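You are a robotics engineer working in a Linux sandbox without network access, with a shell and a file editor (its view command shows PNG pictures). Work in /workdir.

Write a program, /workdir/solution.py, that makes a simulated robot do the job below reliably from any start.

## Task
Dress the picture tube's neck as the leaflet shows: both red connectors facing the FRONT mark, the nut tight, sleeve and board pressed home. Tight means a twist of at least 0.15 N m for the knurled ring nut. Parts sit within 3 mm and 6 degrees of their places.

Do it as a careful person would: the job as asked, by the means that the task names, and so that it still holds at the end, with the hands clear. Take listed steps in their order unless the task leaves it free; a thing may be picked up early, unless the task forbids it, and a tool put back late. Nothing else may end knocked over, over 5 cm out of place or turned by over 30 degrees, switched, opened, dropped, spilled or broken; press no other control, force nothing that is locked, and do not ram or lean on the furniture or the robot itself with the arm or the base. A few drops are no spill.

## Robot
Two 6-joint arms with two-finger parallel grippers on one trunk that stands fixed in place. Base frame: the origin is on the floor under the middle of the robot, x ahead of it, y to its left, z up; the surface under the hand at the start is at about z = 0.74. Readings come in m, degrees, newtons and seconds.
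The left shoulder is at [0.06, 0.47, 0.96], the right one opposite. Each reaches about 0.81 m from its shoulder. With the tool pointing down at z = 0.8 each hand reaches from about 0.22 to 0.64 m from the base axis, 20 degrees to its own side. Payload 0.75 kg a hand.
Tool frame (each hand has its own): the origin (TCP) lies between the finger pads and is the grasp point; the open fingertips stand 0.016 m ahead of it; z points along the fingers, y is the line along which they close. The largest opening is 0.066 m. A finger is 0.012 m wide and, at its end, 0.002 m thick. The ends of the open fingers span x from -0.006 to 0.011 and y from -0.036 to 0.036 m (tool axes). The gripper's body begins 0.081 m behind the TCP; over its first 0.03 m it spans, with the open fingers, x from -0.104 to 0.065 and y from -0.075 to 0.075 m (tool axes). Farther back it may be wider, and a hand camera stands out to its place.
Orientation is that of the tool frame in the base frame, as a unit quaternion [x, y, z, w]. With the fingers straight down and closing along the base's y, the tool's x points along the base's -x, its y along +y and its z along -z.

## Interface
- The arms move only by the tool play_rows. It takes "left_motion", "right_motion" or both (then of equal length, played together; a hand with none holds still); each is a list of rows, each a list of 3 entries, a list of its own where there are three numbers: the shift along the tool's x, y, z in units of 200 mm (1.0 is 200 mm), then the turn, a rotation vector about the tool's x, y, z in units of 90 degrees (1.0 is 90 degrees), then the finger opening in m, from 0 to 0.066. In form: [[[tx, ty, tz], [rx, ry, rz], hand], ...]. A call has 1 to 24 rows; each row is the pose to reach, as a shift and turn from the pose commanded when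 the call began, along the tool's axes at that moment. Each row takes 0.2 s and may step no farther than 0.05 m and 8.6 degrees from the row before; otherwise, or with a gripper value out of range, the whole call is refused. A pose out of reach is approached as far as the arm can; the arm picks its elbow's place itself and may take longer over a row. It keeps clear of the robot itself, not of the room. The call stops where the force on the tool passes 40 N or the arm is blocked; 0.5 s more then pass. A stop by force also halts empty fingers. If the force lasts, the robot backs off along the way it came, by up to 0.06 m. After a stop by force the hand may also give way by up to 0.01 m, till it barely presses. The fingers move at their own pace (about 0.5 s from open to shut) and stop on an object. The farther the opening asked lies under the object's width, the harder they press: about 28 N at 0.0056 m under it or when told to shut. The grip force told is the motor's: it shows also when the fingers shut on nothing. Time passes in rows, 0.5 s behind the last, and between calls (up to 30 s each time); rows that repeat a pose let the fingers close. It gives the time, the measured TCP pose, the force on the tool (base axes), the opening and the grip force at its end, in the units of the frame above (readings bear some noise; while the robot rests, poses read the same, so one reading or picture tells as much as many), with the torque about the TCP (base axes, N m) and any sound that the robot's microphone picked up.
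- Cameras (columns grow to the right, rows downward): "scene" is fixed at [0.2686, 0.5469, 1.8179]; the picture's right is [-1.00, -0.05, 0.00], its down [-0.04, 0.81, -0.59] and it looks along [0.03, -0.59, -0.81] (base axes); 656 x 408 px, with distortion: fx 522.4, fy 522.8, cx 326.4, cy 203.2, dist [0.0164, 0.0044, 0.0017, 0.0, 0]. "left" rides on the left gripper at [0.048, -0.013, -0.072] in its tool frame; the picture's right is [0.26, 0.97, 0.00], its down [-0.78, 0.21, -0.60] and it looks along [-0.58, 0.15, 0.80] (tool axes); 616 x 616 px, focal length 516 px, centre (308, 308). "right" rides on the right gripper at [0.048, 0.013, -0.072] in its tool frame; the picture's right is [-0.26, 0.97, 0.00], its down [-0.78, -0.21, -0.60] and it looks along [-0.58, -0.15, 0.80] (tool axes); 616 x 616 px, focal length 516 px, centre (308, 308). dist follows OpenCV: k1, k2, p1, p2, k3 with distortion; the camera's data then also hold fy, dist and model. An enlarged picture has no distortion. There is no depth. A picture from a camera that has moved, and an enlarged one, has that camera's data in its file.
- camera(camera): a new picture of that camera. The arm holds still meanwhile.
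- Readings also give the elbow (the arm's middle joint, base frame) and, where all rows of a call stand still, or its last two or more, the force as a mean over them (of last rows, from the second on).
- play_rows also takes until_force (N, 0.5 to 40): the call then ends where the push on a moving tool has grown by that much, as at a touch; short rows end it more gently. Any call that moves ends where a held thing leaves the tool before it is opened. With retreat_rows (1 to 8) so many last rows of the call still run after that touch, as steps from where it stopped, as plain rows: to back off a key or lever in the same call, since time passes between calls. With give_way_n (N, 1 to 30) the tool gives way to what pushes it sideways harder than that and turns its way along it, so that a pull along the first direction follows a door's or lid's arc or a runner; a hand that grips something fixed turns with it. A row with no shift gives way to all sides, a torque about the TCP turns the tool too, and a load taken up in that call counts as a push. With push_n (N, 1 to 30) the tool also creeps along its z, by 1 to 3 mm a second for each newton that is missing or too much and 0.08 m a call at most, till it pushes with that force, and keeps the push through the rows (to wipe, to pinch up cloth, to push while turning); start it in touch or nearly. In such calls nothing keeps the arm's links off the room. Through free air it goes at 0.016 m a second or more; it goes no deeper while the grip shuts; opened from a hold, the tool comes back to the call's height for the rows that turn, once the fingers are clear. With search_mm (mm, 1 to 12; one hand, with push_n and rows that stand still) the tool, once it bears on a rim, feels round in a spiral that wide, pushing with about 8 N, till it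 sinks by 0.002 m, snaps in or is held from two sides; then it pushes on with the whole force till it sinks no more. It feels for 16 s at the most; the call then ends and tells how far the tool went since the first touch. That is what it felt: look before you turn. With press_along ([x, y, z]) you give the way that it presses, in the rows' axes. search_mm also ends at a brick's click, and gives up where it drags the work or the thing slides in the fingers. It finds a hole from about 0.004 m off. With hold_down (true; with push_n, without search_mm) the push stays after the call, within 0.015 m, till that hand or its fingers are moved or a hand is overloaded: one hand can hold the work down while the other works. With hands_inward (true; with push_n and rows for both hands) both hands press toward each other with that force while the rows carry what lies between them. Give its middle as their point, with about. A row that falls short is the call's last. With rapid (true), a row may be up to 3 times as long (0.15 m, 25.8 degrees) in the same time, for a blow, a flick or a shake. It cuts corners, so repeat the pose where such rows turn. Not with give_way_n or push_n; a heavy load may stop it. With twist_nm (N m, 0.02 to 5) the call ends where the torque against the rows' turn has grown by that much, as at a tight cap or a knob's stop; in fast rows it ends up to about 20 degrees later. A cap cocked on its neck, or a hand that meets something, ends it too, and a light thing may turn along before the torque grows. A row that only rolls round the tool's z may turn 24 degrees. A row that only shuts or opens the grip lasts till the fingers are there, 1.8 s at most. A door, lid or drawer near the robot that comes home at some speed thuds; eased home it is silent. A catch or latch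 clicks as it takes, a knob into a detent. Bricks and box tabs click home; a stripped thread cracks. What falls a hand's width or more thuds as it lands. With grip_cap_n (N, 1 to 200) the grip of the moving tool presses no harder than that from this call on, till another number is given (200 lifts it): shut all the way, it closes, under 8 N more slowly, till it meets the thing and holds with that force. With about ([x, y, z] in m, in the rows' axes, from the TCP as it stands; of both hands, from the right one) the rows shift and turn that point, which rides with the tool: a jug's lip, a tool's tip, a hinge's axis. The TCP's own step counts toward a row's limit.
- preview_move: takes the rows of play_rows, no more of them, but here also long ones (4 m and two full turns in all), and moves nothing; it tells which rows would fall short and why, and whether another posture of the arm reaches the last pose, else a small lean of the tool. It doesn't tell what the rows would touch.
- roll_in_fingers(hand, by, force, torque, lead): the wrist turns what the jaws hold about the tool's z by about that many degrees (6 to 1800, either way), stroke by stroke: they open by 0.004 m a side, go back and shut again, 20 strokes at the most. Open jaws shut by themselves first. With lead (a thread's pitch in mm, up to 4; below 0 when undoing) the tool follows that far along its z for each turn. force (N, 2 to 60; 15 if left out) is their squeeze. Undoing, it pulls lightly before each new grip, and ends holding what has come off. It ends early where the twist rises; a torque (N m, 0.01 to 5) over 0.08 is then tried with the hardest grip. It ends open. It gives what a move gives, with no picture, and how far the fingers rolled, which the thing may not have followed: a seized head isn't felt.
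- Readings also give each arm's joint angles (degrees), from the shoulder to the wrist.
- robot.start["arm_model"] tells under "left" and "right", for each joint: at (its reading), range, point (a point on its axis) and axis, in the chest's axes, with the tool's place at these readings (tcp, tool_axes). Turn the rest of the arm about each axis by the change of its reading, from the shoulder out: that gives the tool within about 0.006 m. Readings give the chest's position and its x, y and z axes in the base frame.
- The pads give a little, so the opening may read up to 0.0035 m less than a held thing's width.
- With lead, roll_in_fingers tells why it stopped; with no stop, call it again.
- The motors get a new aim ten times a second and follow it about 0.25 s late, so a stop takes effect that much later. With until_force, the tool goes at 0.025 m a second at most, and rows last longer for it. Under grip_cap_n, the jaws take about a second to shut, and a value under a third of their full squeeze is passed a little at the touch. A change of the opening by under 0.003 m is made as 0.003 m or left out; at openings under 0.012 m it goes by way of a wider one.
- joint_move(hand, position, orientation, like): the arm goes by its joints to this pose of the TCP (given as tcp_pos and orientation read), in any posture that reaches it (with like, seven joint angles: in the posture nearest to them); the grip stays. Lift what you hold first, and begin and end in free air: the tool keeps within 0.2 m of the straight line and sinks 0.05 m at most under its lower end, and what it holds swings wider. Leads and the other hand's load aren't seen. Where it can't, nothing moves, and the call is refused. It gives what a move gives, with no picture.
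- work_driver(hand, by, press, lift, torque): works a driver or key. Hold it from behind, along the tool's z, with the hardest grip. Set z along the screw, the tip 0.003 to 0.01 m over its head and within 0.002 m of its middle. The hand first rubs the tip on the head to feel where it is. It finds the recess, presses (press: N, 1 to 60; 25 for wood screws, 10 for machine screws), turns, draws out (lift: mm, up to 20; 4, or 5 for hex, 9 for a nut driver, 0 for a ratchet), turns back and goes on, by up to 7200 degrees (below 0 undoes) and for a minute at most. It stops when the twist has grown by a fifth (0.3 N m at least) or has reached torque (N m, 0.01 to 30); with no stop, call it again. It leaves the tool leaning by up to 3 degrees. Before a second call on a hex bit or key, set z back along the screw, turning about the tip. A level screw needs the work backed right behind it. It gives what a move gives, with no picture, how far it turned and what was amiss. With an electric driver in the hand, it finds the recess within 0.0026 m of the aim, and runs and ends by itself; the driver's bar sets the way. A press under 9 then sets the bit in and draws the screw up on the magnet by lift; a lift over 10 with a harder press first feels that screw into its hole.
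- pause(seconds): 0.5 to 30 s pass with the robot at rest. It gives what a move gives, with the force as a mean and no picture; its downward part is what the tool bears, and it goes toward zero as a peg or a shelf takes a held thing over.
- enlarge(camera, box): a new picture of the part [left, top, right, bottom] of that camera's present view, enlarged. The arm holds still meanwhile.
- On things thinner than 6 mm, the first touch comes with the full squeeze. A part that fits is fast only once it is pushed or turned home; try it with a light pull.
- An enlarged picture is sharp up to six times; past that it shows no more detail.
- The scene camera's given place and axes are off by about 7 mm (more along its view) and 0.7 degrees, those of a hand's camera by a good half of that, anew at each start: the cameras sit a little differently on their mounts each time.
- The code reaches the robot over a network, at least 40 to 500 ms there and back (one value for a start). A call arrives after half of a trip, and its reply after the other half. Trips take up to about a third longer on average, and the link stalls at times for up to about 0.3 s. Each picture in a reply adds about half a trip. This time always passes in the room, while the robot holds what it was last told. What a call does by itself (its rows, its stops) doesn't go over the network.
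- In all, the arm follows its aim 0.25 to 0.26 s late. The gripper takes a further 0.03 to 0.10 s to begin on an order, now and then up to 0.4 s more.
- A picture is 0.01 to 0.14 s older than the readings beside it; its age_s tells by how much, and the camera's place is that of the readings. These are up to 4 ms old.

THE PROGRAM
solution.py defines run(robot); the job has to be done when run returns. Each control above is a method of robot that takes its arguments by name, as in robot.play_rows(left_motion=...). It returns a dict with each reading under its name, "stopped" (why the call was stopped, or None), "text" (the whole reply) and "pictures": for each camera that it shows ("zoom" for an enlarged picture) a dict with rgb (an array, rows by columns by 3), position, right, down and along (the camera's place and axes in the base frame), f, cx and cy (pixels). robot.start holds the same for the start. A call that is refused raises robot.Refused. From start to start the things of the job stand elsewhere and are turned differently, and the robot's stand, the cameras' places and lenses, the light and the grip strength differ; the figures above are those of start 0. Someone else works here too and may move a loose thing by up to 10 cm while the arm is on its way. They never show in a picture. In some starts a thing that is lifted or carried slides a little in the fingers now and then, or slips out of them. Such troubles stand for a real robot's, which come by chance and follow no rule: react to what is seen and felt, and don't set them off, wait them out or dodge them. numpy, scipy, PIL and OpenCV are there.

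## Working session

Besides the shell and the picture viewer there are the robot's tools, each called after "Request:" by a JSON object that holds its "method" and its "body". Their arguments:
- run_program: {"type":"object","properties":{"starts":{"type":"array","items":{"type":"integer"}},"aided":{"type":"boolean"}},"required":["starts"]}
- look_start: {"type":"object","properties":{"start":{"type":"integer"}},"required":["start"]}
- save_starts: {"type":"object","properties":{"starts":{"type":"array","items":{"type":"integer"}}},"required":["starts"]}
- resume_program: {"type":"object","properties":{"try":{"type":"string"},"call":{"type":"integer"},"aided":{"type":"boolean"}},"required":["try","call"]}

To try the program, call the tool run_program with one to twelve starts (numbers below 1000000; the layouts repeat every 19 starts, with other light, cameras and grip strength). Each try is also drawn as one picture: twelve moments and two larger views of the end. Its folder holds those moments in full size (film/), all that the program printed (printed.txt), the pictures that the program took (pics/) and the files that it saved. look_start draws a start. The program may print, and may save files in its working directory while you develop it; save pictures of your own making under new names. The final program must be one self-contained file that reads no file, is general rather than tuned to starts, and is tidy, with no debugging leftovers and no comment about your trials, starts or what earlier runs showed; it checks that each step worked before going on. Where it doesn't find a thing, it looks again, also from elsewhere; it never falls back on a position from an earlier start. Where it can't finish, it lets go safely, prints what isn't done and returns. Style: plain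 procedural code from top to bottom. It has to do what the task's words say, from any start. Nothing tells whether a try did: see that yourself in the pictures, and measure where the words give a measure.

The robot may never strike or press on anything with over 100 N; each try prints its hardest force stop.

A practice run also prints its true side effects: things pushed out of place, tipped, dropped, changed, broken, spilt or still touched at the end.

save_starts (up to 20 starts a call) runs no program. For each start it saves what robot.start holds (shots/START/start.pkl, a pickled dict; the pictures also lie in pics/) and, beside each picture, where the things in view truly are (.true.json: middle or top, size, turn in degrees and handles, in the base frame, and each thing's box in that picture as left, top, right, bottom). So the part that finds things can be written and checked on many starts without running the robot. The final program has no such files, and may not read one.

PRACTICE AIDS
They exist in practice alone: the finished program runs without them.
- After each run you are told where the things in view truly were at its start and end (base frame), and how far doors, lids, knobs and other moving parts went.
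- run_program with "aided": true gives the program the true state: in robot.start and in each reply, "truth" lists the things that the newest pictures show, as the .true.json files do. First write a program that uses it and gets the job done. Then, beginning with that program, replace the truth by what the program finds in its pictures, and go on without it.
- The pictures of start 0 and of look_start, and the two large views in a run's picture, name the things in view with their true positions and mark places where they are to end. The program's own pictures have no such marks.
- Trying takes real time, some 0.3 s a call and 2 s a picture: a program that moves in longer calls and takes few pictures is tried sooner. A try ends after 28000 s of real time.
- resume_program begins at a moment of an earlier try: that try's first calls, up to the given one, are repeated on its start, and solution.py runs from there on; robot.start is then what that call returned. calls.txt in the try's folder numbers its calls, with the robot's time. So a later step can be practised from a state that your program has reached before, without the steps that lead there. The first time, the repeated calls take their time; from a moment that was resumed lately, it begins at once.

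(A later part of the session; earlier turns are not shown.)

View /workdir/runs/030_start23/film.png

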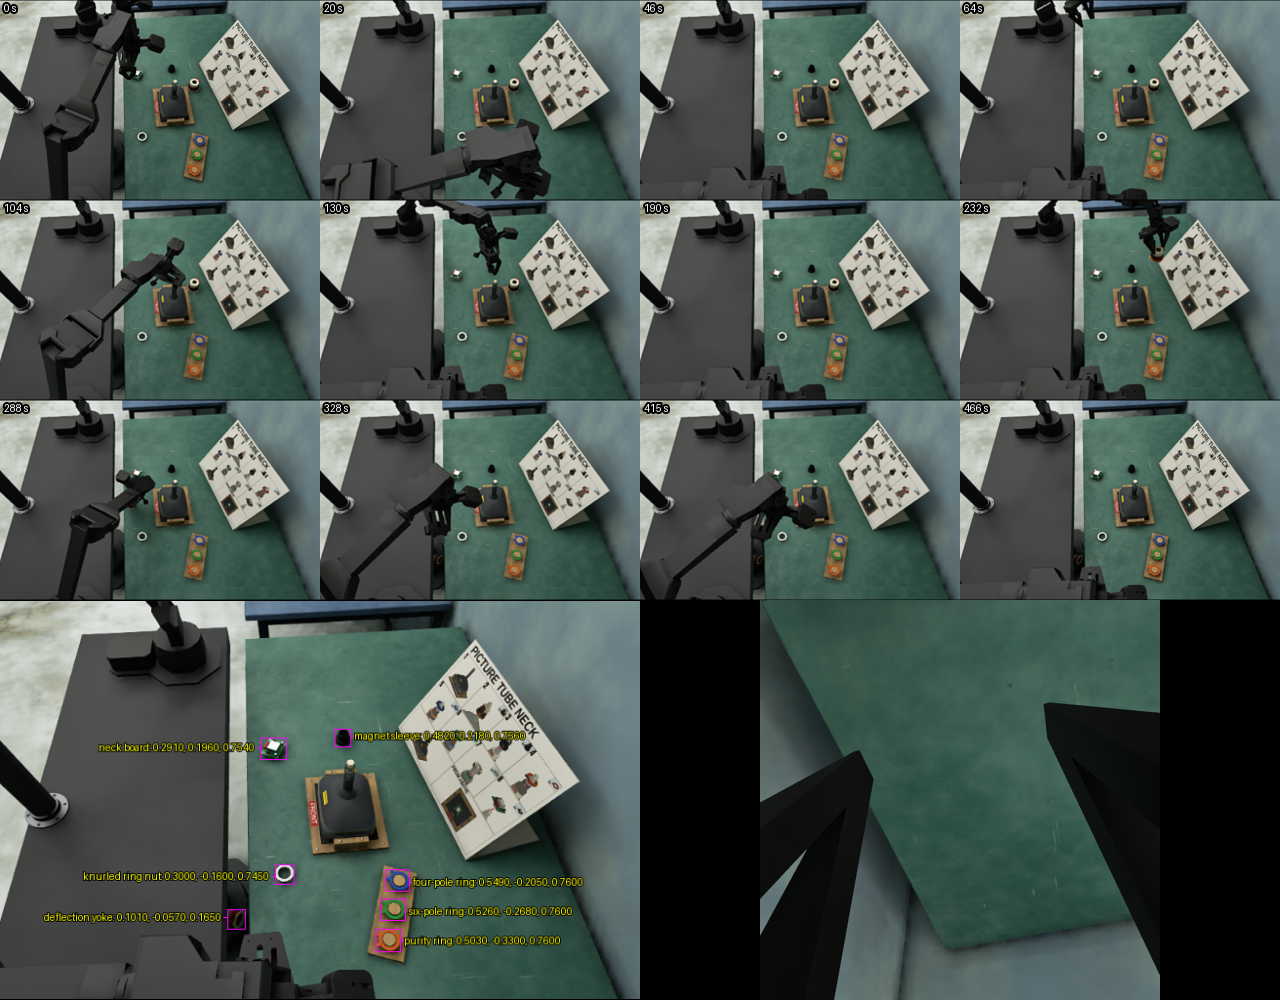

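View /workdir/pics/a.png

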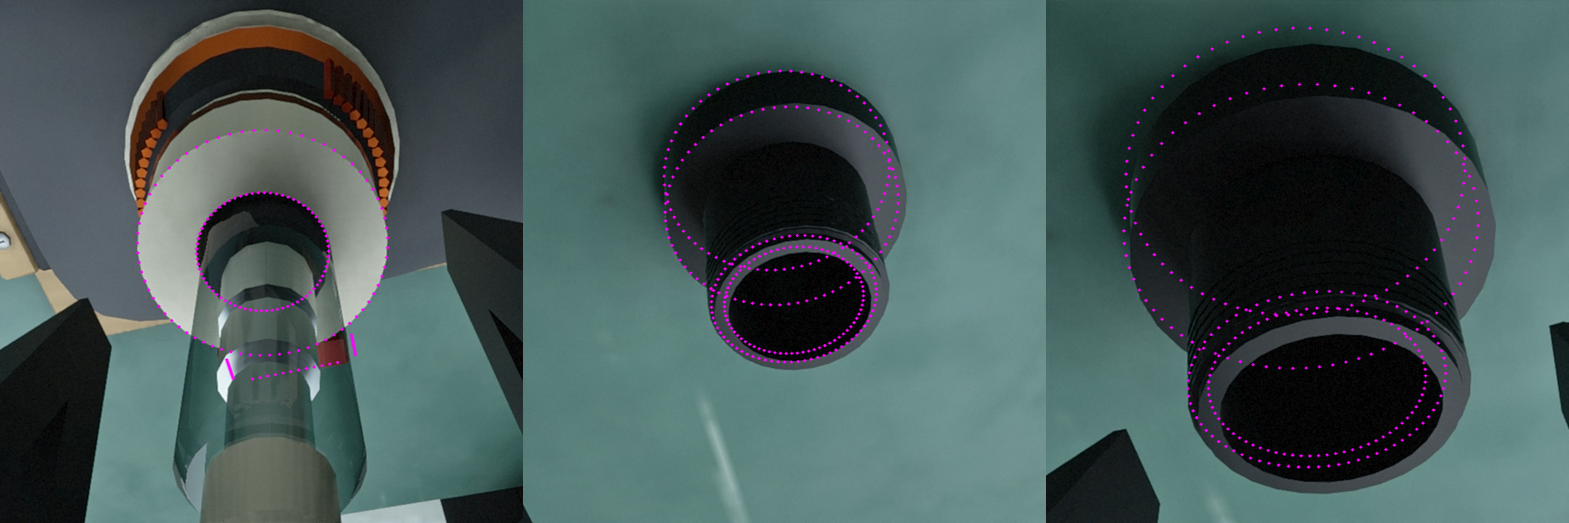

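```bash
cd /workdir && wc -l src/* && cat src/a_kin.py src/b_move.py
```

```text
  133 src/a_kin.py
  133 src/b_move.py
  102 src/c_cal.py
  177 src/d_see.py
  178 src/e_plan.py
  121 src/f_find.py
  177 src/g_do.py
  172 src/h_job.py
 1193 total
import itertools

import cv2
import numpy as np
from scipy.linalg import block_diag
from scipy.spatial.transform import Rotation

UP = np.array([0.0, 0.0, 1.0])
HANDS = ("right", "left")
WIDE_OPEN = 0.066
REACH = 0.597

ARMS = {}
WORLD = {}


# ---------------------------------------------------------------- geometry and the arm's kinematics

def turn(vector):
    return Rotation.from_rotvec(vector).as_matrix()


def turn_of(matrix):
    return Rotation.from_matrix(matrix).as_rotvec()


def rz(angle):
    c, s = np.cos(angle), np.sin(angle)
    return np.array([[c, -s, 0], [s, c, 0], [0, 0, 1.0]])


def ry(angle):
    c, s = np.cos(angle), np.sin(angle)
    return np.array([[c, 0, s], [0, 1.0, 0], [-s, 0, c]])


def wrap(angle):
    return (angle + np.pi) % (2 * np.pi) - np.pi


def norm(vector):
    return np.linalg.norm(vector, axis=-1)


def yaw_of(R):
    return np.arctan2(R[1, 0], R[0, 0])


def relative(frame, pose):
    return (pose[0] - frame[0]) @ frame[1], frame[1].T @ pose[1]


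def placed(frame, pose):
    return frame[0] + frame[1] @ pose[0], frame[1] @ pose[1]


def nearest_turn(matrix):
    u, _, v = np.linalg.svd(matrix)
    return u @ v


def pointing(heading, lean):
    """Tool axes with the fingers down, the camera facing the heading and the fingertips leaning that way."""
    return rz(heading) @ ry(np.pi - lean)


def make_arm(start, hand):
    model, picture = start["arm_model"][hand], start["pictures"][hand]
    points = np.array(model["point"])
    side = 1.0 if hand == "right" else -1.0
    gaze = np.array([[-0.2560 * side, -0.7755, -0.5771], [0.9667, -0.2055 * side, -0.1527 * side], [0, -0.5969, 0.8023]])
    return dict(name=hand, side=side, shoulder=points[1] + np.round(start["chest position"], 3),
                upper=norm(points[3] - points[1]), fore=norm(points[5] - points[3]), hand=norm(model["tcp"] - points[5]),
                eye=np.array([0.0483, 0.01285 * side, -0.072]), gaze=nearest_turn(gaze), focal=picture["f"],
                size=picture["rgb"].shape[0], error=np.zeros(15), drift=np.zeros(3), slack=np.zeros(6), grip=WIDE_OPEN,
                knows_neck=False, load=None)


def forward(arm, q):
    """TCP, tool axes, and each joint's axis and pivot."""
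    waist = rz(q[0])
    upper = waist @ ry(q[1])
    fore = upper @ ry(q[2])
    rolled = fore @ rz(q[3])
    tool = rolled @ ry(q[4]) @ rz(q[5])
    elbow = arm["shoulder"] + arm["upper"] * upper[:, 2]
    wrist = elbow + arm["fore"] * fore[:, 2]
    axes = np.array([UP, waist[:, 1], waist[:, 1], fore[:, 2], rolled[:, 1], tool[:, 2]])
    pivots = np.array([arm["shoulder"], arm["shoulder"], elbow, wrist, wrist, wrist])
    return wrist + arm["hand"] * tool[:, 2], tool, axes, pivots


def inverse(arm, p, R):
    w = p - arm["hand"] * R[:, 2] - arm["shoulder"]
    a, b = arm["upper"], arm["fore"]
    waist = np.arctan2(w[1], w[0])
    elbow = np.arccos(min(1.0, (w @ w - a * a - b * b) / (2 * a * b)))
    shoulder = np.arctan2(np.hypot(w[0], w[1]), w[2]) - np.arctan2(b * np.sin(elbow), a + b * np.cos(elbow))
    M = (rz(waist) @ ry(shoulder + elbow)).T @ R
    return np.array([waist, shoulder, elbow, np.arctan2(M[1, 2], M[0, 2]),
                     np.arccos(np.clip(M[2, 2], -1, 1)), np.arctan2(M[2, 1], -M[2, 0])])


def as_true(arm, p, R):
    """Where the tool is when it reads (p, R). arm["error"]: joint offsets, camera shift, camera turn, base shift."""
    p, R = forward(arm, inverse(arm, p, R) + arm["error"][:6])[:2]
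    return p + arm["error"][12:], R


def as_read(arm, p, R):
    return forward(arm, inverse(arm, p - arm["error"][12:], R) - arm["error"][:6])[:2]


def camera_pose(arm, q):
    """The hand camera's place and axes at the read joint angles, and how they depend on arm["error"]."""
    error = arm["error"]
    p, R, axes, pivots = forward(arm, q + error[:6])
    eye = p + R @ (arm["eye"] + error[6:9])
    slope = np.zeros((6, 15))
    slope[:3, :6], slope[3:, :6] = np.cross(axes, eye - pivots).T, axes.T
    slope[:3, 6:9], slope[3:, 9:12], slope[:3, 12:] = R, R, np.eye(3)
    return eye + error[12:], R @ turn(error[9:12]) @ arm["gaze"], slope


def within_reach(arm, p, R, reach=REACH + 0.004):
    """R, leant as little as it takes for the wrist to reach."""
    for _ in range(80):
        w = p - arm["hand"] * R[:, 2] - arm["shoulder"] - arm["error"][12:]
        if norm(w) <= reach:
            break
        axis = np.cross(R[:, 2], w)
        R = turn(axis / norm(axis) * 0.015) @ R
    return R


# ---------------------------------------------------------------- moving and taking pictures

def note(reply):
    for hand, arm in ARMS.items():
        if hand + "_tcp_pos" in reply:
            arm["read"] = np.array(reply[hand + "_tcp_pos"]), Rotation.from_quat(reply[hand + "_orientation"]).as_matrix()
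            arm["opening"] = reply[hand + "_opening"]
            arm["force"], arm["torque"] = np.array(reply[hand + "_ft_force"]), np.array(reply[hand + "_torque"])
    WORLD["snaps"] += "snap" in str(reply.get("heard"))
    say("HEARD", reply.get("heard"), reply.get("stopped"), reply.get("time")) if reply.get("heard") or reply.get("stopped") else None
    return reply


def where(arm):
    return as_true(arm, arm["read"][0] + arm["drift"], arm["read"][1])


def play_of(arm):
    """How far each joint's aim must lead before friction lets it follow. The shoulder's grows with its load."""
    p, R = arm["read"]
    return np.radians([0.08, 0.24 + norm((p - arm["hand"] * R[:, 2] - arm["shoulder"])[:2]), 0.17, 0.1, 0.15, 0.05])


def play(arm, poses, **options):
    """Command the tool through poses (as read), in rows short enough to be accepted."""
    path, (p, R) = [], arm["aim"]
    for goal_p, goal_R in poses:
        w = turn_of(goal_R @ R.T)
        n = int(max(1, np.ceil(norm(w) / 0.145), np.ceil(norm(goal_p - p) / 0.048)))
        path += [(p + (goal_p - p) * k / n, turn(w * k / n) @ R) for k in range(1, n + 1)]
        p, R = goal_p, goal_R
    for first in range(0, len(path), 24):
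        (p0, R0), part = arm["aim"], path[first:first + 24]
        rows = [[(R0.T @ (p - p0) / 0.2).tolist(), (turn_of(R0.T @ R) / (np.pi / 2)).tolist(), float(arm["grip"])]
                for p, R in part]
        reply = note(WORLD["robot"].play_rows(**{arm["name"] + "_motion": rows}, **options))
        joints = [inverse(arm, *pose) for pose in [arm["aim"]] + part]
        for change in wrap(np.diff(joints, axis=0)):
            arm["slack"] = np.clip(arm["slack"] + change, -play_of(arm), play_of(arm))
        arm["aim"] = arm["read"] if reply["stopped"] else part[-1]
        if reply["stopped"]:
            break
    return reply


def line(arm, a, b, step):
    """Poses along the straight line from a to b, turning the way that keeps the wrist off its stop."""
    qa, qb = (inverse(arm, p, within_reach(arm, p, R)) for p, R in (a, b))
    yaw = (qb[0] - qa[0]) - (qb[5] - qa[5])
    w = turn_of(rz(-yaw) @ b[1] @ a[1].T)
    n = int(max(1, np.ceil(norm(b[0] - a[0]) / step), np.ceil((abs(yaw) + norm(w)) / 0.12)))
    return [(a[0] + (b[0] - a[0]) * k / n, rz(yaw * k / n) @ turn(w * k / n) @ a[1]) for k in range(1, n + 1)]


def move(arm, *goals, step=0.035, rest=1):
    """Go through the true poses in straight lines."""
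    poses, last = [], as_true(arm, *arm["aim"])
    for goal in goals:
        poses += [as_read(arm, p, within_reach(arm, p, R)) for p, R in line(arm, last, goal, step)]
        last = goal
    stopped = play(arm, poses + poses[-1:] * rest)["stopped"]
    if stopped:
        raise LookupError(f"the {arm['name']} arm was stopped: {stopped}")


def picture_of(arm, reply):
    picture = next(iter(reply["pictures"].values()))
    R = nearest_turn(np.stack([picture["right"], picture["down"], picture["along"]], 1)) @ arm["gaze"].T
    joints = inverse(arm, np.array(picture["position"]) - R @ arm["eye"], R)
    eye, axes, _ = camera_pose(arm, joints)
    arm["drift"] = forward(arm, joints)[0] - arm["read"][0]
    return dict(arm=arm, joints=joints, eye=eye, axes=axes, rgb=np.asarray(picture["rgb"]), f=picture["f"],
                centre=np.array([picture["cx"], picture["cy"]]), tool=as_true(arm, *forward(arm, joints)[:2]))


def photograph(arm):
    return picture_of(arm, WORLD["robot"].camera(camera=arm["name"]))


def close_up(arm, point, radius):
    """An enlarged picture of what lies within the radius of the point."""
    eye, axes, _ = camera_pose(arm, inverse(arm, *arm["read"]))
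    seen, middle = (point - eye) @ axes, arm["size"] // 2
    half = int(np.clip(radius / max(seen[2], 0.02) * arm["focal"], middle / 6 + 1, middle))
    u, v = (int(c) for c in np.clip(seen[:2] / max(seen[2], 0.02) * arm["focal"] + middle, half, 2 * middle - half))
    return picture_of(arm, WORLD["robot"].enlarge(camera=arm["name"], box=[u - half, v - half, u + half, v + half]))


def project(picture, points):
    seen = (points - picture["eye"]) @ picture["axes"]
    return seen[..., :2] / np.maximum(seen[..., 2:], 1e-3) * picture["f"] + picture["centre"]


def survey_pose(arm, x, inward, z, heading, lean):
    p = np.array([x, arm["shoulder"][1] + arm["side"] * inward, z])
    return p, pointing(np.radians(heading) * arm["side"], np.radians(lean))


def park(arm):
    pose = survey_pose(arm, 0.28, -0.02, 1.10, 0, 0)
    if norm(as_true(arm, *arm["aim"])[0] - pose[0]) > 0.01:
        move(arm, pose)


SURVEY = np.array([(0.28, 0.00, 1.13, 15, -15), (0.28, 0.01, 1.15, 75, -15), (0.32, -0.08, 1.16, 85, -20), (0.45, 0.04, 1.16, 110, -20),
                   (0.40, 0.01, 1.15, 65, -10), (0.31, 0.18, 1.13, 80, -20), (0.27, 0.22, 1.06, 35, 20), (0.23, 0.19, 1.14, 10, -15),
                   (0.22, 0.35, 1.15, 10, -5), (0.27, 0.38, 1.06, -20, 15), (0.35, 0.21, 1.16, -55, -25)])
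OTHER_SURVEY = SURVEY + (0.04, 0, -0.01, -30, 5)


def survey(poses):
    """Pictures of the table from both hands."""
    pictures = []
    for arm in ARMS.values():
        park(arm)
    for arm in ARMS.values():
        for pose in poses:
            move(arm, survey_pose(arm, *pose), rest=2)
            pictures.append(photograph(arm))
        park(arm)
    return pictures


def begin(robot):
    WORLD.clear()
    WORLD.update(robot=robot, snaps=0, done=[], loose={}, pegs={})
    for hand in HANDS:
        ARMS[hand] = make_arm(robot.start, hand)
    note(robot.start)
    for arm in ARMS.values():
        arm["aim"] = arm["read"]
```

```bash
cd /workdir && cat src/c_cal.py src/d_see.py
```

```text
# ---------------------------------------------------------------- calibrating both arms from their own pictures

def landmarks(pictures):
    """Rows of (picture, landmark, u, v) for the marks that three or more pictures share."""
    sift, matcher, parent = cv2.SIFT_create(1500, contrastThreshold=0.015, enable_precise_upscale=True), cv2.BFMatcher(), {}

    def root(key):
        while parent.setdefault(key, key) != key:
            key = parent[key]
        return key

    for picture in pictures:
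        if "spots" not in picture:
            spots, looks = sift.detectAndCompute(cv2.cvtColor(picture["rgb"], cv2.COLOR_RGB2GRAY), None)
            picture["spots"] = (np.array([s.pt for s in spots]).reshape(-1, 2) + 0.5 - picture["centre"]) / picture["f"]
            picture["looks"] = np.sqrt(looks / looks.sum(1, keepdims=True)) if len(spots) > 15 else None
            picture["matches"] = {}
    for (i, a), (j, b) in itertools.combinations(enumerate(pictures), 2):
        if j not in a["matches"]:
            a["matches"][j] = []
            if a["looks"] is None or b["looks"] is None:
                continue
            pairs = np.array([(m.queryIdx, m.trainIdx) for m, n in matcher.knnMatch(a["looks"], b["looks"], k=2)
                              if m.distance < 0.75 * n.distance], int).reshape(-1, 2)
            pairs = pairs[norm(a["spots"][pairs[:, 0]] - b["spots"][pairs[:, 1]]) > 2 / a["f"]]
            if len(pairs) >= 14:
                agree = cv2.findEssentialMat(a["spots"][pairs[:, 0]], b["spots"][pairs[:, 1]], np.eye(3), cv2.RANSAC, 0.999, 1 / a["f"])[1]
                if agree is not None and agree.sum() >= 13:
                    a["matches"][j] = pairs[agree.ravel() > 0].tolist()
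        for m, n in a["matches"][j]:
            parent[root((i, m))] = root((j, n))
    groups = {}
    for key in list(parent):
        groups.setdefault(root(key), []).append(key)
    shared = [g for g in groups.values() if len(g) >= 3 and len({i for i, _ in g}) == len(g)]
    return np.array([(i, k, *pictures[i]["spots"][m]) for k, g in enumerate(shared) for i, m in g]).reshape(-1, 4)


def summed(index, values, count):
    total = np.zeros((count,) + values.shape[1:])
    np.add.at(total, index, values)
    return total


def calibrate(pictures):
    """Bundle adjustment of each arm's errors. Returns the landmarks' places."""
    rows, n, focal = landmarks(pictures), len(pictures), pictures[0]["f"]
    if len(rows) < 150:
        raise RuntimeError("the cameras see too little to calibrate the arms")
    spread = np.r_[np.radians([0.5, 0.5, 0.5, 4, 4, 4]), [0.004] * 3, np.radians([0.4] * 3), [0.004] * 3]
    prior = np.r_[spread, spread, np.tile([0.0002] * 3 + [np.radians(0.03)] * 3, n)] ** -2
    x = np.r_[ARMS[HANDS[0]]["error"], ARMS[HANDS[1]]["error"], np.zeros(6 * n)]

    def cameras():
        chain = np.c_[np.zeros((6 * n, 30)), np.eye(6 * n)]
        for k, hand in enumerate(HANDS):
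            ARMS[hand]["error"] = x[15 * k:15 * k + 15].copy()
        for i, picture in enumerate(pictures):
            k, own = HANDS.index(picture["arm"]["name"]), x[30 + 6 * i:36 + 6 * i]
            eye, axes, chain[6 * i:6 * i + 6, 15 * k:15 * k + 15] = camera_pose(picture["arm"], picture["joints"])
            picture["eye"], picture["axes"] = eye + own[:3], turn(own[3:]) @ axes
        return np.array([p["eye"] for p in pictures]), np.array([p["axes"] for p in pictures]), chain

    eyes, axes, chain = cameras()
    for gate, scale in ((90, 15), (30, 5), (10, 2), (3, 0.6), (1.2, 0.3)):
        view, mark, uv = rows[:, 0].astype(int), rows[:, 1].astype(int), rows[:, 2:]
        rays = np.einsum("nij,nj->ni", axes[view], np.c_[uv, np.ones(len(uv))])
        across = np.eye(3) - np.einsum("ni,nj->nij", rays, rays) / norm(rays)[:, None, None] ** 2
        A = summed(mark, across, mark[-1] + 1)
        points = np.linalg.solve(A + 1e-9 * np.eye(3), summed(mark, across @ eyes[view][..., None], len(A)))[..., 0]
        seen = np.einsum("ni,nij->nj", points[mark] - eyes[view], axes[view])
        good = (np.linalg.eigvalsh(A)[:, 0] > 0.01) & (np.abs(points[:, 2] - 0.85) < 0.25)
        good = good[mark] & (seen[:, 2] > 0.03) & (norm(seen[:, :2] / seen[:, 2:] - uv) * focal < gate)
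        good &= np.bincount(mark, good)[mark] >= 3
        kept, mark = np.unique(mark[good], return_inverse=True)
        view, uv, points = view[good], uv[good], points[kept]
        if len(points) < 30:
            raise RuntimeError("the pictures do not agree well enough to calibrate the arms")
        for _ in range(6):
            d = points[mark] - eyes[view]
            seen = np.einsum("ni,nij->nj", d, axes[view])
            miss = (seen[:, :2] / seen[:, 2:] - uv) * focal
            weight = (scale ** 2 + norm(miss) ** 2) ** -0.5
            lens = np.concatenate([np.broadcast_to(np.eye(2), (len(d), 2, 2)), -(seen[:, :2] / seen[:, 2:])[..., None]], 2)
            by_point = lens @ axes[view].transpose(0, 2, 1) * (focal * weight / seen[:, 2])[:, None, None]
            J = np.concatenate([-by_point, np.cross(by_point, d[:, None]), by_point, (miss * weight[:, None])[..., None]], 2)
            H = J.transpose(0, 2, 1) @ J
            of_view, of_point = summed(view, H, n), summed(mark, H, len(points))
            mixed = np.zeros((n, 6, len(points), 3))
            mixed[view, :, mark] = H[:, :6, 6:9]
            mixed = mixed.reshape(6 * n, len(points), 3)
            loose = np.linalg.inv(of_point[:, 6:9, 6:9] + 1e-3 * np.eye(3))
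            spent = np.einsum("api,pij->apj", mixed, loose).reshape(6 * n, -1)
            reduced = block_diag(*of_view[:, :6, :6]) - spent @ mixed.reshape(6 * n, -1).T
            pull = of_view[:, :6, 9].ravel() - spent @ of_point[:, 6:9, 9].ravel()
            step = -np.linalg.solve(chain.T @ reduced @ chain + np.diag(prior), chain.T @ pull + prior * x)
            points -= np.einsum("pij,pj->pi", loose, of_point[:, 6:9, 9] + np.einsum("api,a->pi", mixed, chain @ step))
            x += step
            eyes, axes, chain = cameras()
    return points


# ---------------------------------------------------------------- the parts, and finding them in pictures
# Each part's frame lies in the middle of its underside, x toward its front. Model sizes are in mm.

def circle(colour, radius, z, inward=False, centre=(0, 0), count=72, side=0):
    """A face's round edge: points, directions off the face and along the edge. side 1 or -1: its near or far half only."""
    a = np.arange(count) * 2 * np.pi / count
    out = np.c_[np.cos(a), np.sin(a), 0 * a]
    return dict(colour=colour, at=(out * radius + [*centre, z]) / 1000, off=-out if inward else out, along=np.cross(UP, out), side=side)


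def outline(colour, corners, z, angle=0, count=12, side=0):
    """A face's straight edges through corners listed counter-clockwise."""
    corners = np.c_[corners, np.full(len(corners), z)] @ rz(np.radians(angle)).T / 1000
    share = np.linspace(0.15, 0.85, count)[:, None]
    along = np.repeat(np.diff(corners, axis=0), count, 0)
    along /= norm(along)[:, None]
    return dict(colour=colour, at=np.concatenate([a + share * (b - a) for a, b in zip(corners, corners[1:])]),
                off=np.cross(along, UP), along=along, side=side)


def box(x0, x1, y):
    return [(x0, -y), (x1, -y), (x1, y), (x0, y), (x0, -y)]


def patch(x0, x1, y, z, angles=(0,)):
    grid = np.array([(x, w, z) for x in np.linspace(x0, x1, 3) for w in np.linspace(-y, y, 9)]) / 1000
    return np.concatenate([grid @ rz(np.radians(a)).T for a in angles])


def magnet_ring(colour, seat):
    return dict(height=0.004, face=0.004, radius=0.031, rests=0.018, seat=seat, entry=(-0.034, -0.040),
                width=0.044, room=0.016, pinch=0.0047, bite=0.004, turns=[0, 1, 2, 6, 10] + [np.inf] * 5,
                bands=[(colour, 16.5, 20.5, 0.3, 1), (colour, 0, 12, 0.6, 0), (colour, 26, 32, 0.6, 0.1)],
                front=(colour, patch(24.5, 29.5, 2.5, 4, (-25, 25))),
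                edges=[circle(colour, 21.9, 0, side=1), circle(colour, 21.9, 4, side=-1),
                       circle(colour, 15.1, 0, True, side=1), circle(colour, 15.1, 4, True, side=-1)]
                + [outline(colour, box(23, 30.3, 3.1)[:4], 4, a, 5) for a in (-25, 25)])


# In the leaflet's order. face: height of the face that is searched for; rests: its support's height over the mat;
# seat: its place under the top of the tube's cap; entry: where it meets an edge on the way there, and is past it;
# width, room, pinch, bite: the width gripped, the extra opening, the height gripped at, and how far the fingertips go past it;
# turns: the cost of a grip turned 0, 10, ... 90 degrees against the part; bands: colour, radii, and its worst and best share there.
PARTS = {
    "yoke": dict(height=0.047, face=0.047, radius=0.031, rests=0, seat=-0.113, entry=(-0.013, -0.028),
                 width=0.044, room=0.016, pinch=0.041, bite=0.008, turns=[0, 1, 2, 4, 9, 40, 40, 40, 20, 10],
                 bands=[("white", 13.5, 20.5, 0.4, 1), ("white", 0, 9, 1.3, 0), ("white", 26, 32, 0.6, 0), ("red", 22, 32, -0.04, 0.06)],
                 front=("red", patch(23.5, 26.5, 11.5, 46)),
                 edges=[circle("white", 21.9, 47), circle("white", 11.6, 47, True), outline("red", box(20.3, 27.3, 12.5)[:4], 46)]),
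    "sleeve": dict(height=0.032, face=0.010, radius=0.021, rests=0, seat=-0.066, entry=(-0.013, -0.028),
                   width=0.0286, room=0.016, pinch=0.022, bite=0.009, turns=[0] * 10,
                   bands=[("black", 0, 19, 0.5, 1), ("black", 25, 32, 0.7, 0), ("mat", 25, 34, -0.1, 0.5)],
                   edges=[circle("black", 20.5, 0, side=1), circle("black", 20.5, 10, side=-1), circle("black", 13.5, 32, side=-1),
                          circle("rim", 11.4, 32, True)]),
    "orange ring": magnet_ring("orange", -0.057),
    "blue ring": magnet_ring("blue", -0.053),
    "green ring": magnet_ring("green", -0.049),
    "nut": dict(height=0.011, face=0.011, radius=0.021, rests=0, seat=-0.045, entry=(-0.034, -0.039),
                width=0.041, room=0.014, pinch=0.007, bite=0.004, turns=[0] * 10,
                bands=[("white", 16, 19.5, 0.3, 1), ("white", 0, 12, 0.7, 0), ("white", 25, 31, 0.5, 0)],
                edges=[circle("white", 20.5, 11), circle("white", 14.8, 11, True)]),
    "board": dict(height=0.028, face=0.028, radius=0.038, rests=0, seat=-0.012, entry=(0, -0.004),
                  width=0.028, room=0.012, pinch=0.025, bite=0.004, turns=[0, 15, 30] + [np.inf] * 5 + [45, 30],
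                  bands=[("white", 0, 12, 0.4, 1), ("white", 19, 25, 0.6, 0), ("red", 16, 28, 0, 0.07), ("green", 16, 30, -0.04, 0.12)],
                  front=("red", patch(18, 22, 11, 21)),
                  edges=[outline("steel", box(-15, 11, 13), 28), outline("red", box(16.2, 22.8, 11.8), 20.8, side=-1),
                         outline("red", box(16, 23, 12), 13, side=1)]
                  + [circle("white", 3.15, 13, centre=(x, y), count=16) for x in (-21, 21) for y in (-24, 24)]),
}
TUBE_HEIGHT = 0.206
LABEL = dict(front=None, edges=[outline("red", box(71, 87, 35), -198, count=16)])
HUES = {"orange": (0.64, 0.28, 0.08), "blue": (0.11, 0.26, 0.63), "green": (0.17, 0.63, 0.20), "red": (0.76, 0.12, 0.12),
        "mat": (0.24, 0.41, 0.35)}


def ramp(value, low, high):
    return np.clip((value - low) / (high - low), 0, 1)


def likeness(rgb, colour):
    """How well pixels fit a named colour, from 0 to 1."""
    red, green, blue = rgb[..., 0], rgb[..., 1], rgb[..., 2]
    most, least = np.maximum(np.maximum(red, green), blue), np.minimum(np.minimum(red, green), blue)
    if colour == "white":
        return ramp(least, 55, 80) * ramp(least / (most + 1), 0.62, 0.72) * ramp(red / (green + 1), 0.75, 0.85)
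    if colour == "steel":
        return ramp(least, 25, 40) * ramp(least / (most + 1), 0.62, 0.72)
    if colour in ("black", "rim"):
        return ramp(most, 70, 50) * ramp(most - least, 20, 12)
    shares = rgb / (red + green + blue + 1)[..., None]
    return ramp(norm(shares - np.float32(HUES[colour])), *((0.10, 0.06) if colour == "mat" else (0.20, 0.12))) * ramp(most, 30, 50)


def colours_at(picture, points):
    """The picture's colours at a grid of points, and which of them it shows at all."""
    uv = np.clip(project(picture, points) - 0.5, -9, 9999).astype(np.float32)
    inside = (uv >= 0).all(-1) & (uv <= np.array(picture["rgb"].shape[1::-1]) - 1).all(-1)
    return cv2.remap(picture["rgb"].astype(np.float32), uv[..., 0], uv[..., 1], cv2.INTER_LINEAR), inside


def search(model, pictures, pose, span, cell, spin=True):
    """Slide the model's pattern over the plane of its face around the pose. Returns the best pose and its votes."""
    p, R = pose
    xs, ys = (np.arange(-s - 0.035, s + 0.035, cell) for s in np.broadcast_to(span, 2))
    grid = p + np.stack(np.broadcast_arrays(xs[:, None], ys, model["face"]), -1) @ R.T
    steps = np.arange(-round(0.035 / cell), round(0.035 / cell) + 1) * cell * 1000
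    radii, votes = np.hypot(steps[:, None], steps), 0
    for picture in pictures:
        (rgb, inside), score = colours_at(picture, grid), 1
        shown = {band[0]: likeness(rgb, band[0]) for band in model["bands"]}
        for colour, inner, outer, bad, good in model["bands"]:
            kernel = ((radii >= inner) & (radii <= outer)).astype(np.float32)
            share = np.where(inside, shown[colour], 0.3 * (good < bad)).astype(np.float32)
            score = score * ramp(cv2.filter2D(share, -1, kernel / kernel.sum()), bad, good)
        votes = votes + score
    margin = len(steps) // 2
    votes = votes[margin:-margin, margin:-margin]
    i, j = np.unravel_index(votes.argmax(), votes.shape)
    p = p + R @ [xs[i + margin], ys[j + margin], 0]
    if spin and "front" in model:
        colour, points = model["front"]
        turns = np.array([R @ rz(a) for a in np.radians(np.arange(0, 360, 2))])
        grid = p + points @ turns.transpose(0, 2, 1)
        R = turns[sum(likeness(colours_at(picture, grid)[0], colour).mean(1) ** 2 for picture in pictures).argmax()]
    return (p, R), votes[i, j]


def edge_planes(edge, picture, p, R, reach):
    """Look across a model edge for the real one. Returns its model points and the planes of sight they should lie in."""
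    at, off, along = p + edge["at"] @ R.T, edge["off"] @ R.T, edge["along"] @ R.T
    sight = at - picture["eye"]
    step = max(0.7 * norm(sight).mean() / picture["f"], reach / 25)
    n = int(reach / step) + 6
    points = at[:, None] + off[:, None] * (np.arange(-n, n + 1) * step)[:, None]
    samples = [colours_at(picture, points + along[:, None] * step * k) for k in (-2, -1, 0, 1, 2)]
    rgb = np.mean([s[0] for s in samples], 0)
    use = samples[2][1].all(1) & (edge["side"] * np.sum(off * sight, 1) <= 0)
    face = rgb[use, n - 1 - min(int(0.0009 / step), n - 1)]
    face = face[likeness(face, edge["colour"]) > 0.5]
    if len(face) < 4:
        return np.zeros((0, 3)), np.zeros((0, 3)), np.zeros(0)
    rgb, face = np.sqrt(rgb + 2), np.sqrt(np.median(face, 0) + 2)
    means = cv2.blur(rgb, (3, 1))
    inner, outer = means[:, 1:-5], means[:, 5:-1]
    contrast = norm(inner - outer)
    if edge["colour"] in ("white", "rim"):
        contrast *= np.sum(inner - outer, -1) > 0
    score = np.minimum(contrast, 4) * np.exp(-(norm(means[:, :-6] - face) / 2.5) ** 2) + 0.05 * contrast
    best, rows = score.argmax(1), np.arange(len(at))
    window = np.clip(best[:, None] + np.arange(-3, 4), 0, contrast.shape[1] - 1)
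    slope = norm(np.diff(rgb[:, 2:-2], axis=1))
    slope = (slope[:, 1:] + slope[:, :-1])[rows[:, None], window] ** 2
    shift = ((slope * window).sum(1) / (slope.sum(1) + 1e-9) + 3 - n) * step
    use &= score[rows, best] > (0.7 if edge["colour"] == "rim" else 1.3)
    normal = np.cross(sight + off * shift[:, None], along)
    normal /= norm(normal)[:, None]
    return (at - p)[use], normal[use], np.sum(normal * sight, 1)[use]


def fit(model, pictures, pose, lift=0.003, tilt=0.001):
    """Fit the model's edges to the pictures; lift and tilt say how far height and lean may stray from the pose.
    Returns the pose and the share of edge points that agree with it."""
    p, R = pose
    prior = np.array([0.02, 0.02, lift, tilt, tilt, 0.5 if "front" in model else 0.001]) ** -2
    for reach in (0.004, 0.003, 0.002, 0.0012, 0.0008):
        found = [edge_planes(edge, picture, p, R, reach) for edge in model["edges"] for picture in pictures]
        lever, normal, miss = (np.concatenate(column) for column in zip(*found))
        J, x = np.c_[normal, np.cross(lever, normal)], np.zeros(6)
        strayed = np.r_[p - pose[0], turn_of(R @ pose[1].T)]
        for scale in reach * np.array([0.6, 0.4, 0.3, 0.2, 0.15, 0.15]):
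            weight = (1 + ((miss + J @ x) / scale) ** 2) ** -2 / (2 * scale) ** 2
            x = -np.linalg.solve(J.T @ (J * weight[:, None]) + np.diag(prior), J.T @ (weight * miss) + prior * strayed)
        p, R = p + x[:3], turn(x[3:]) @ R
    expected = len(pictures) * sum(len(edge["at"]) / (1 + abs(edge["side"])) for edge in model["edges"])
    return (p, R), np.sum(np.abs(miss + J @ x) < 0.0003) / expected
```

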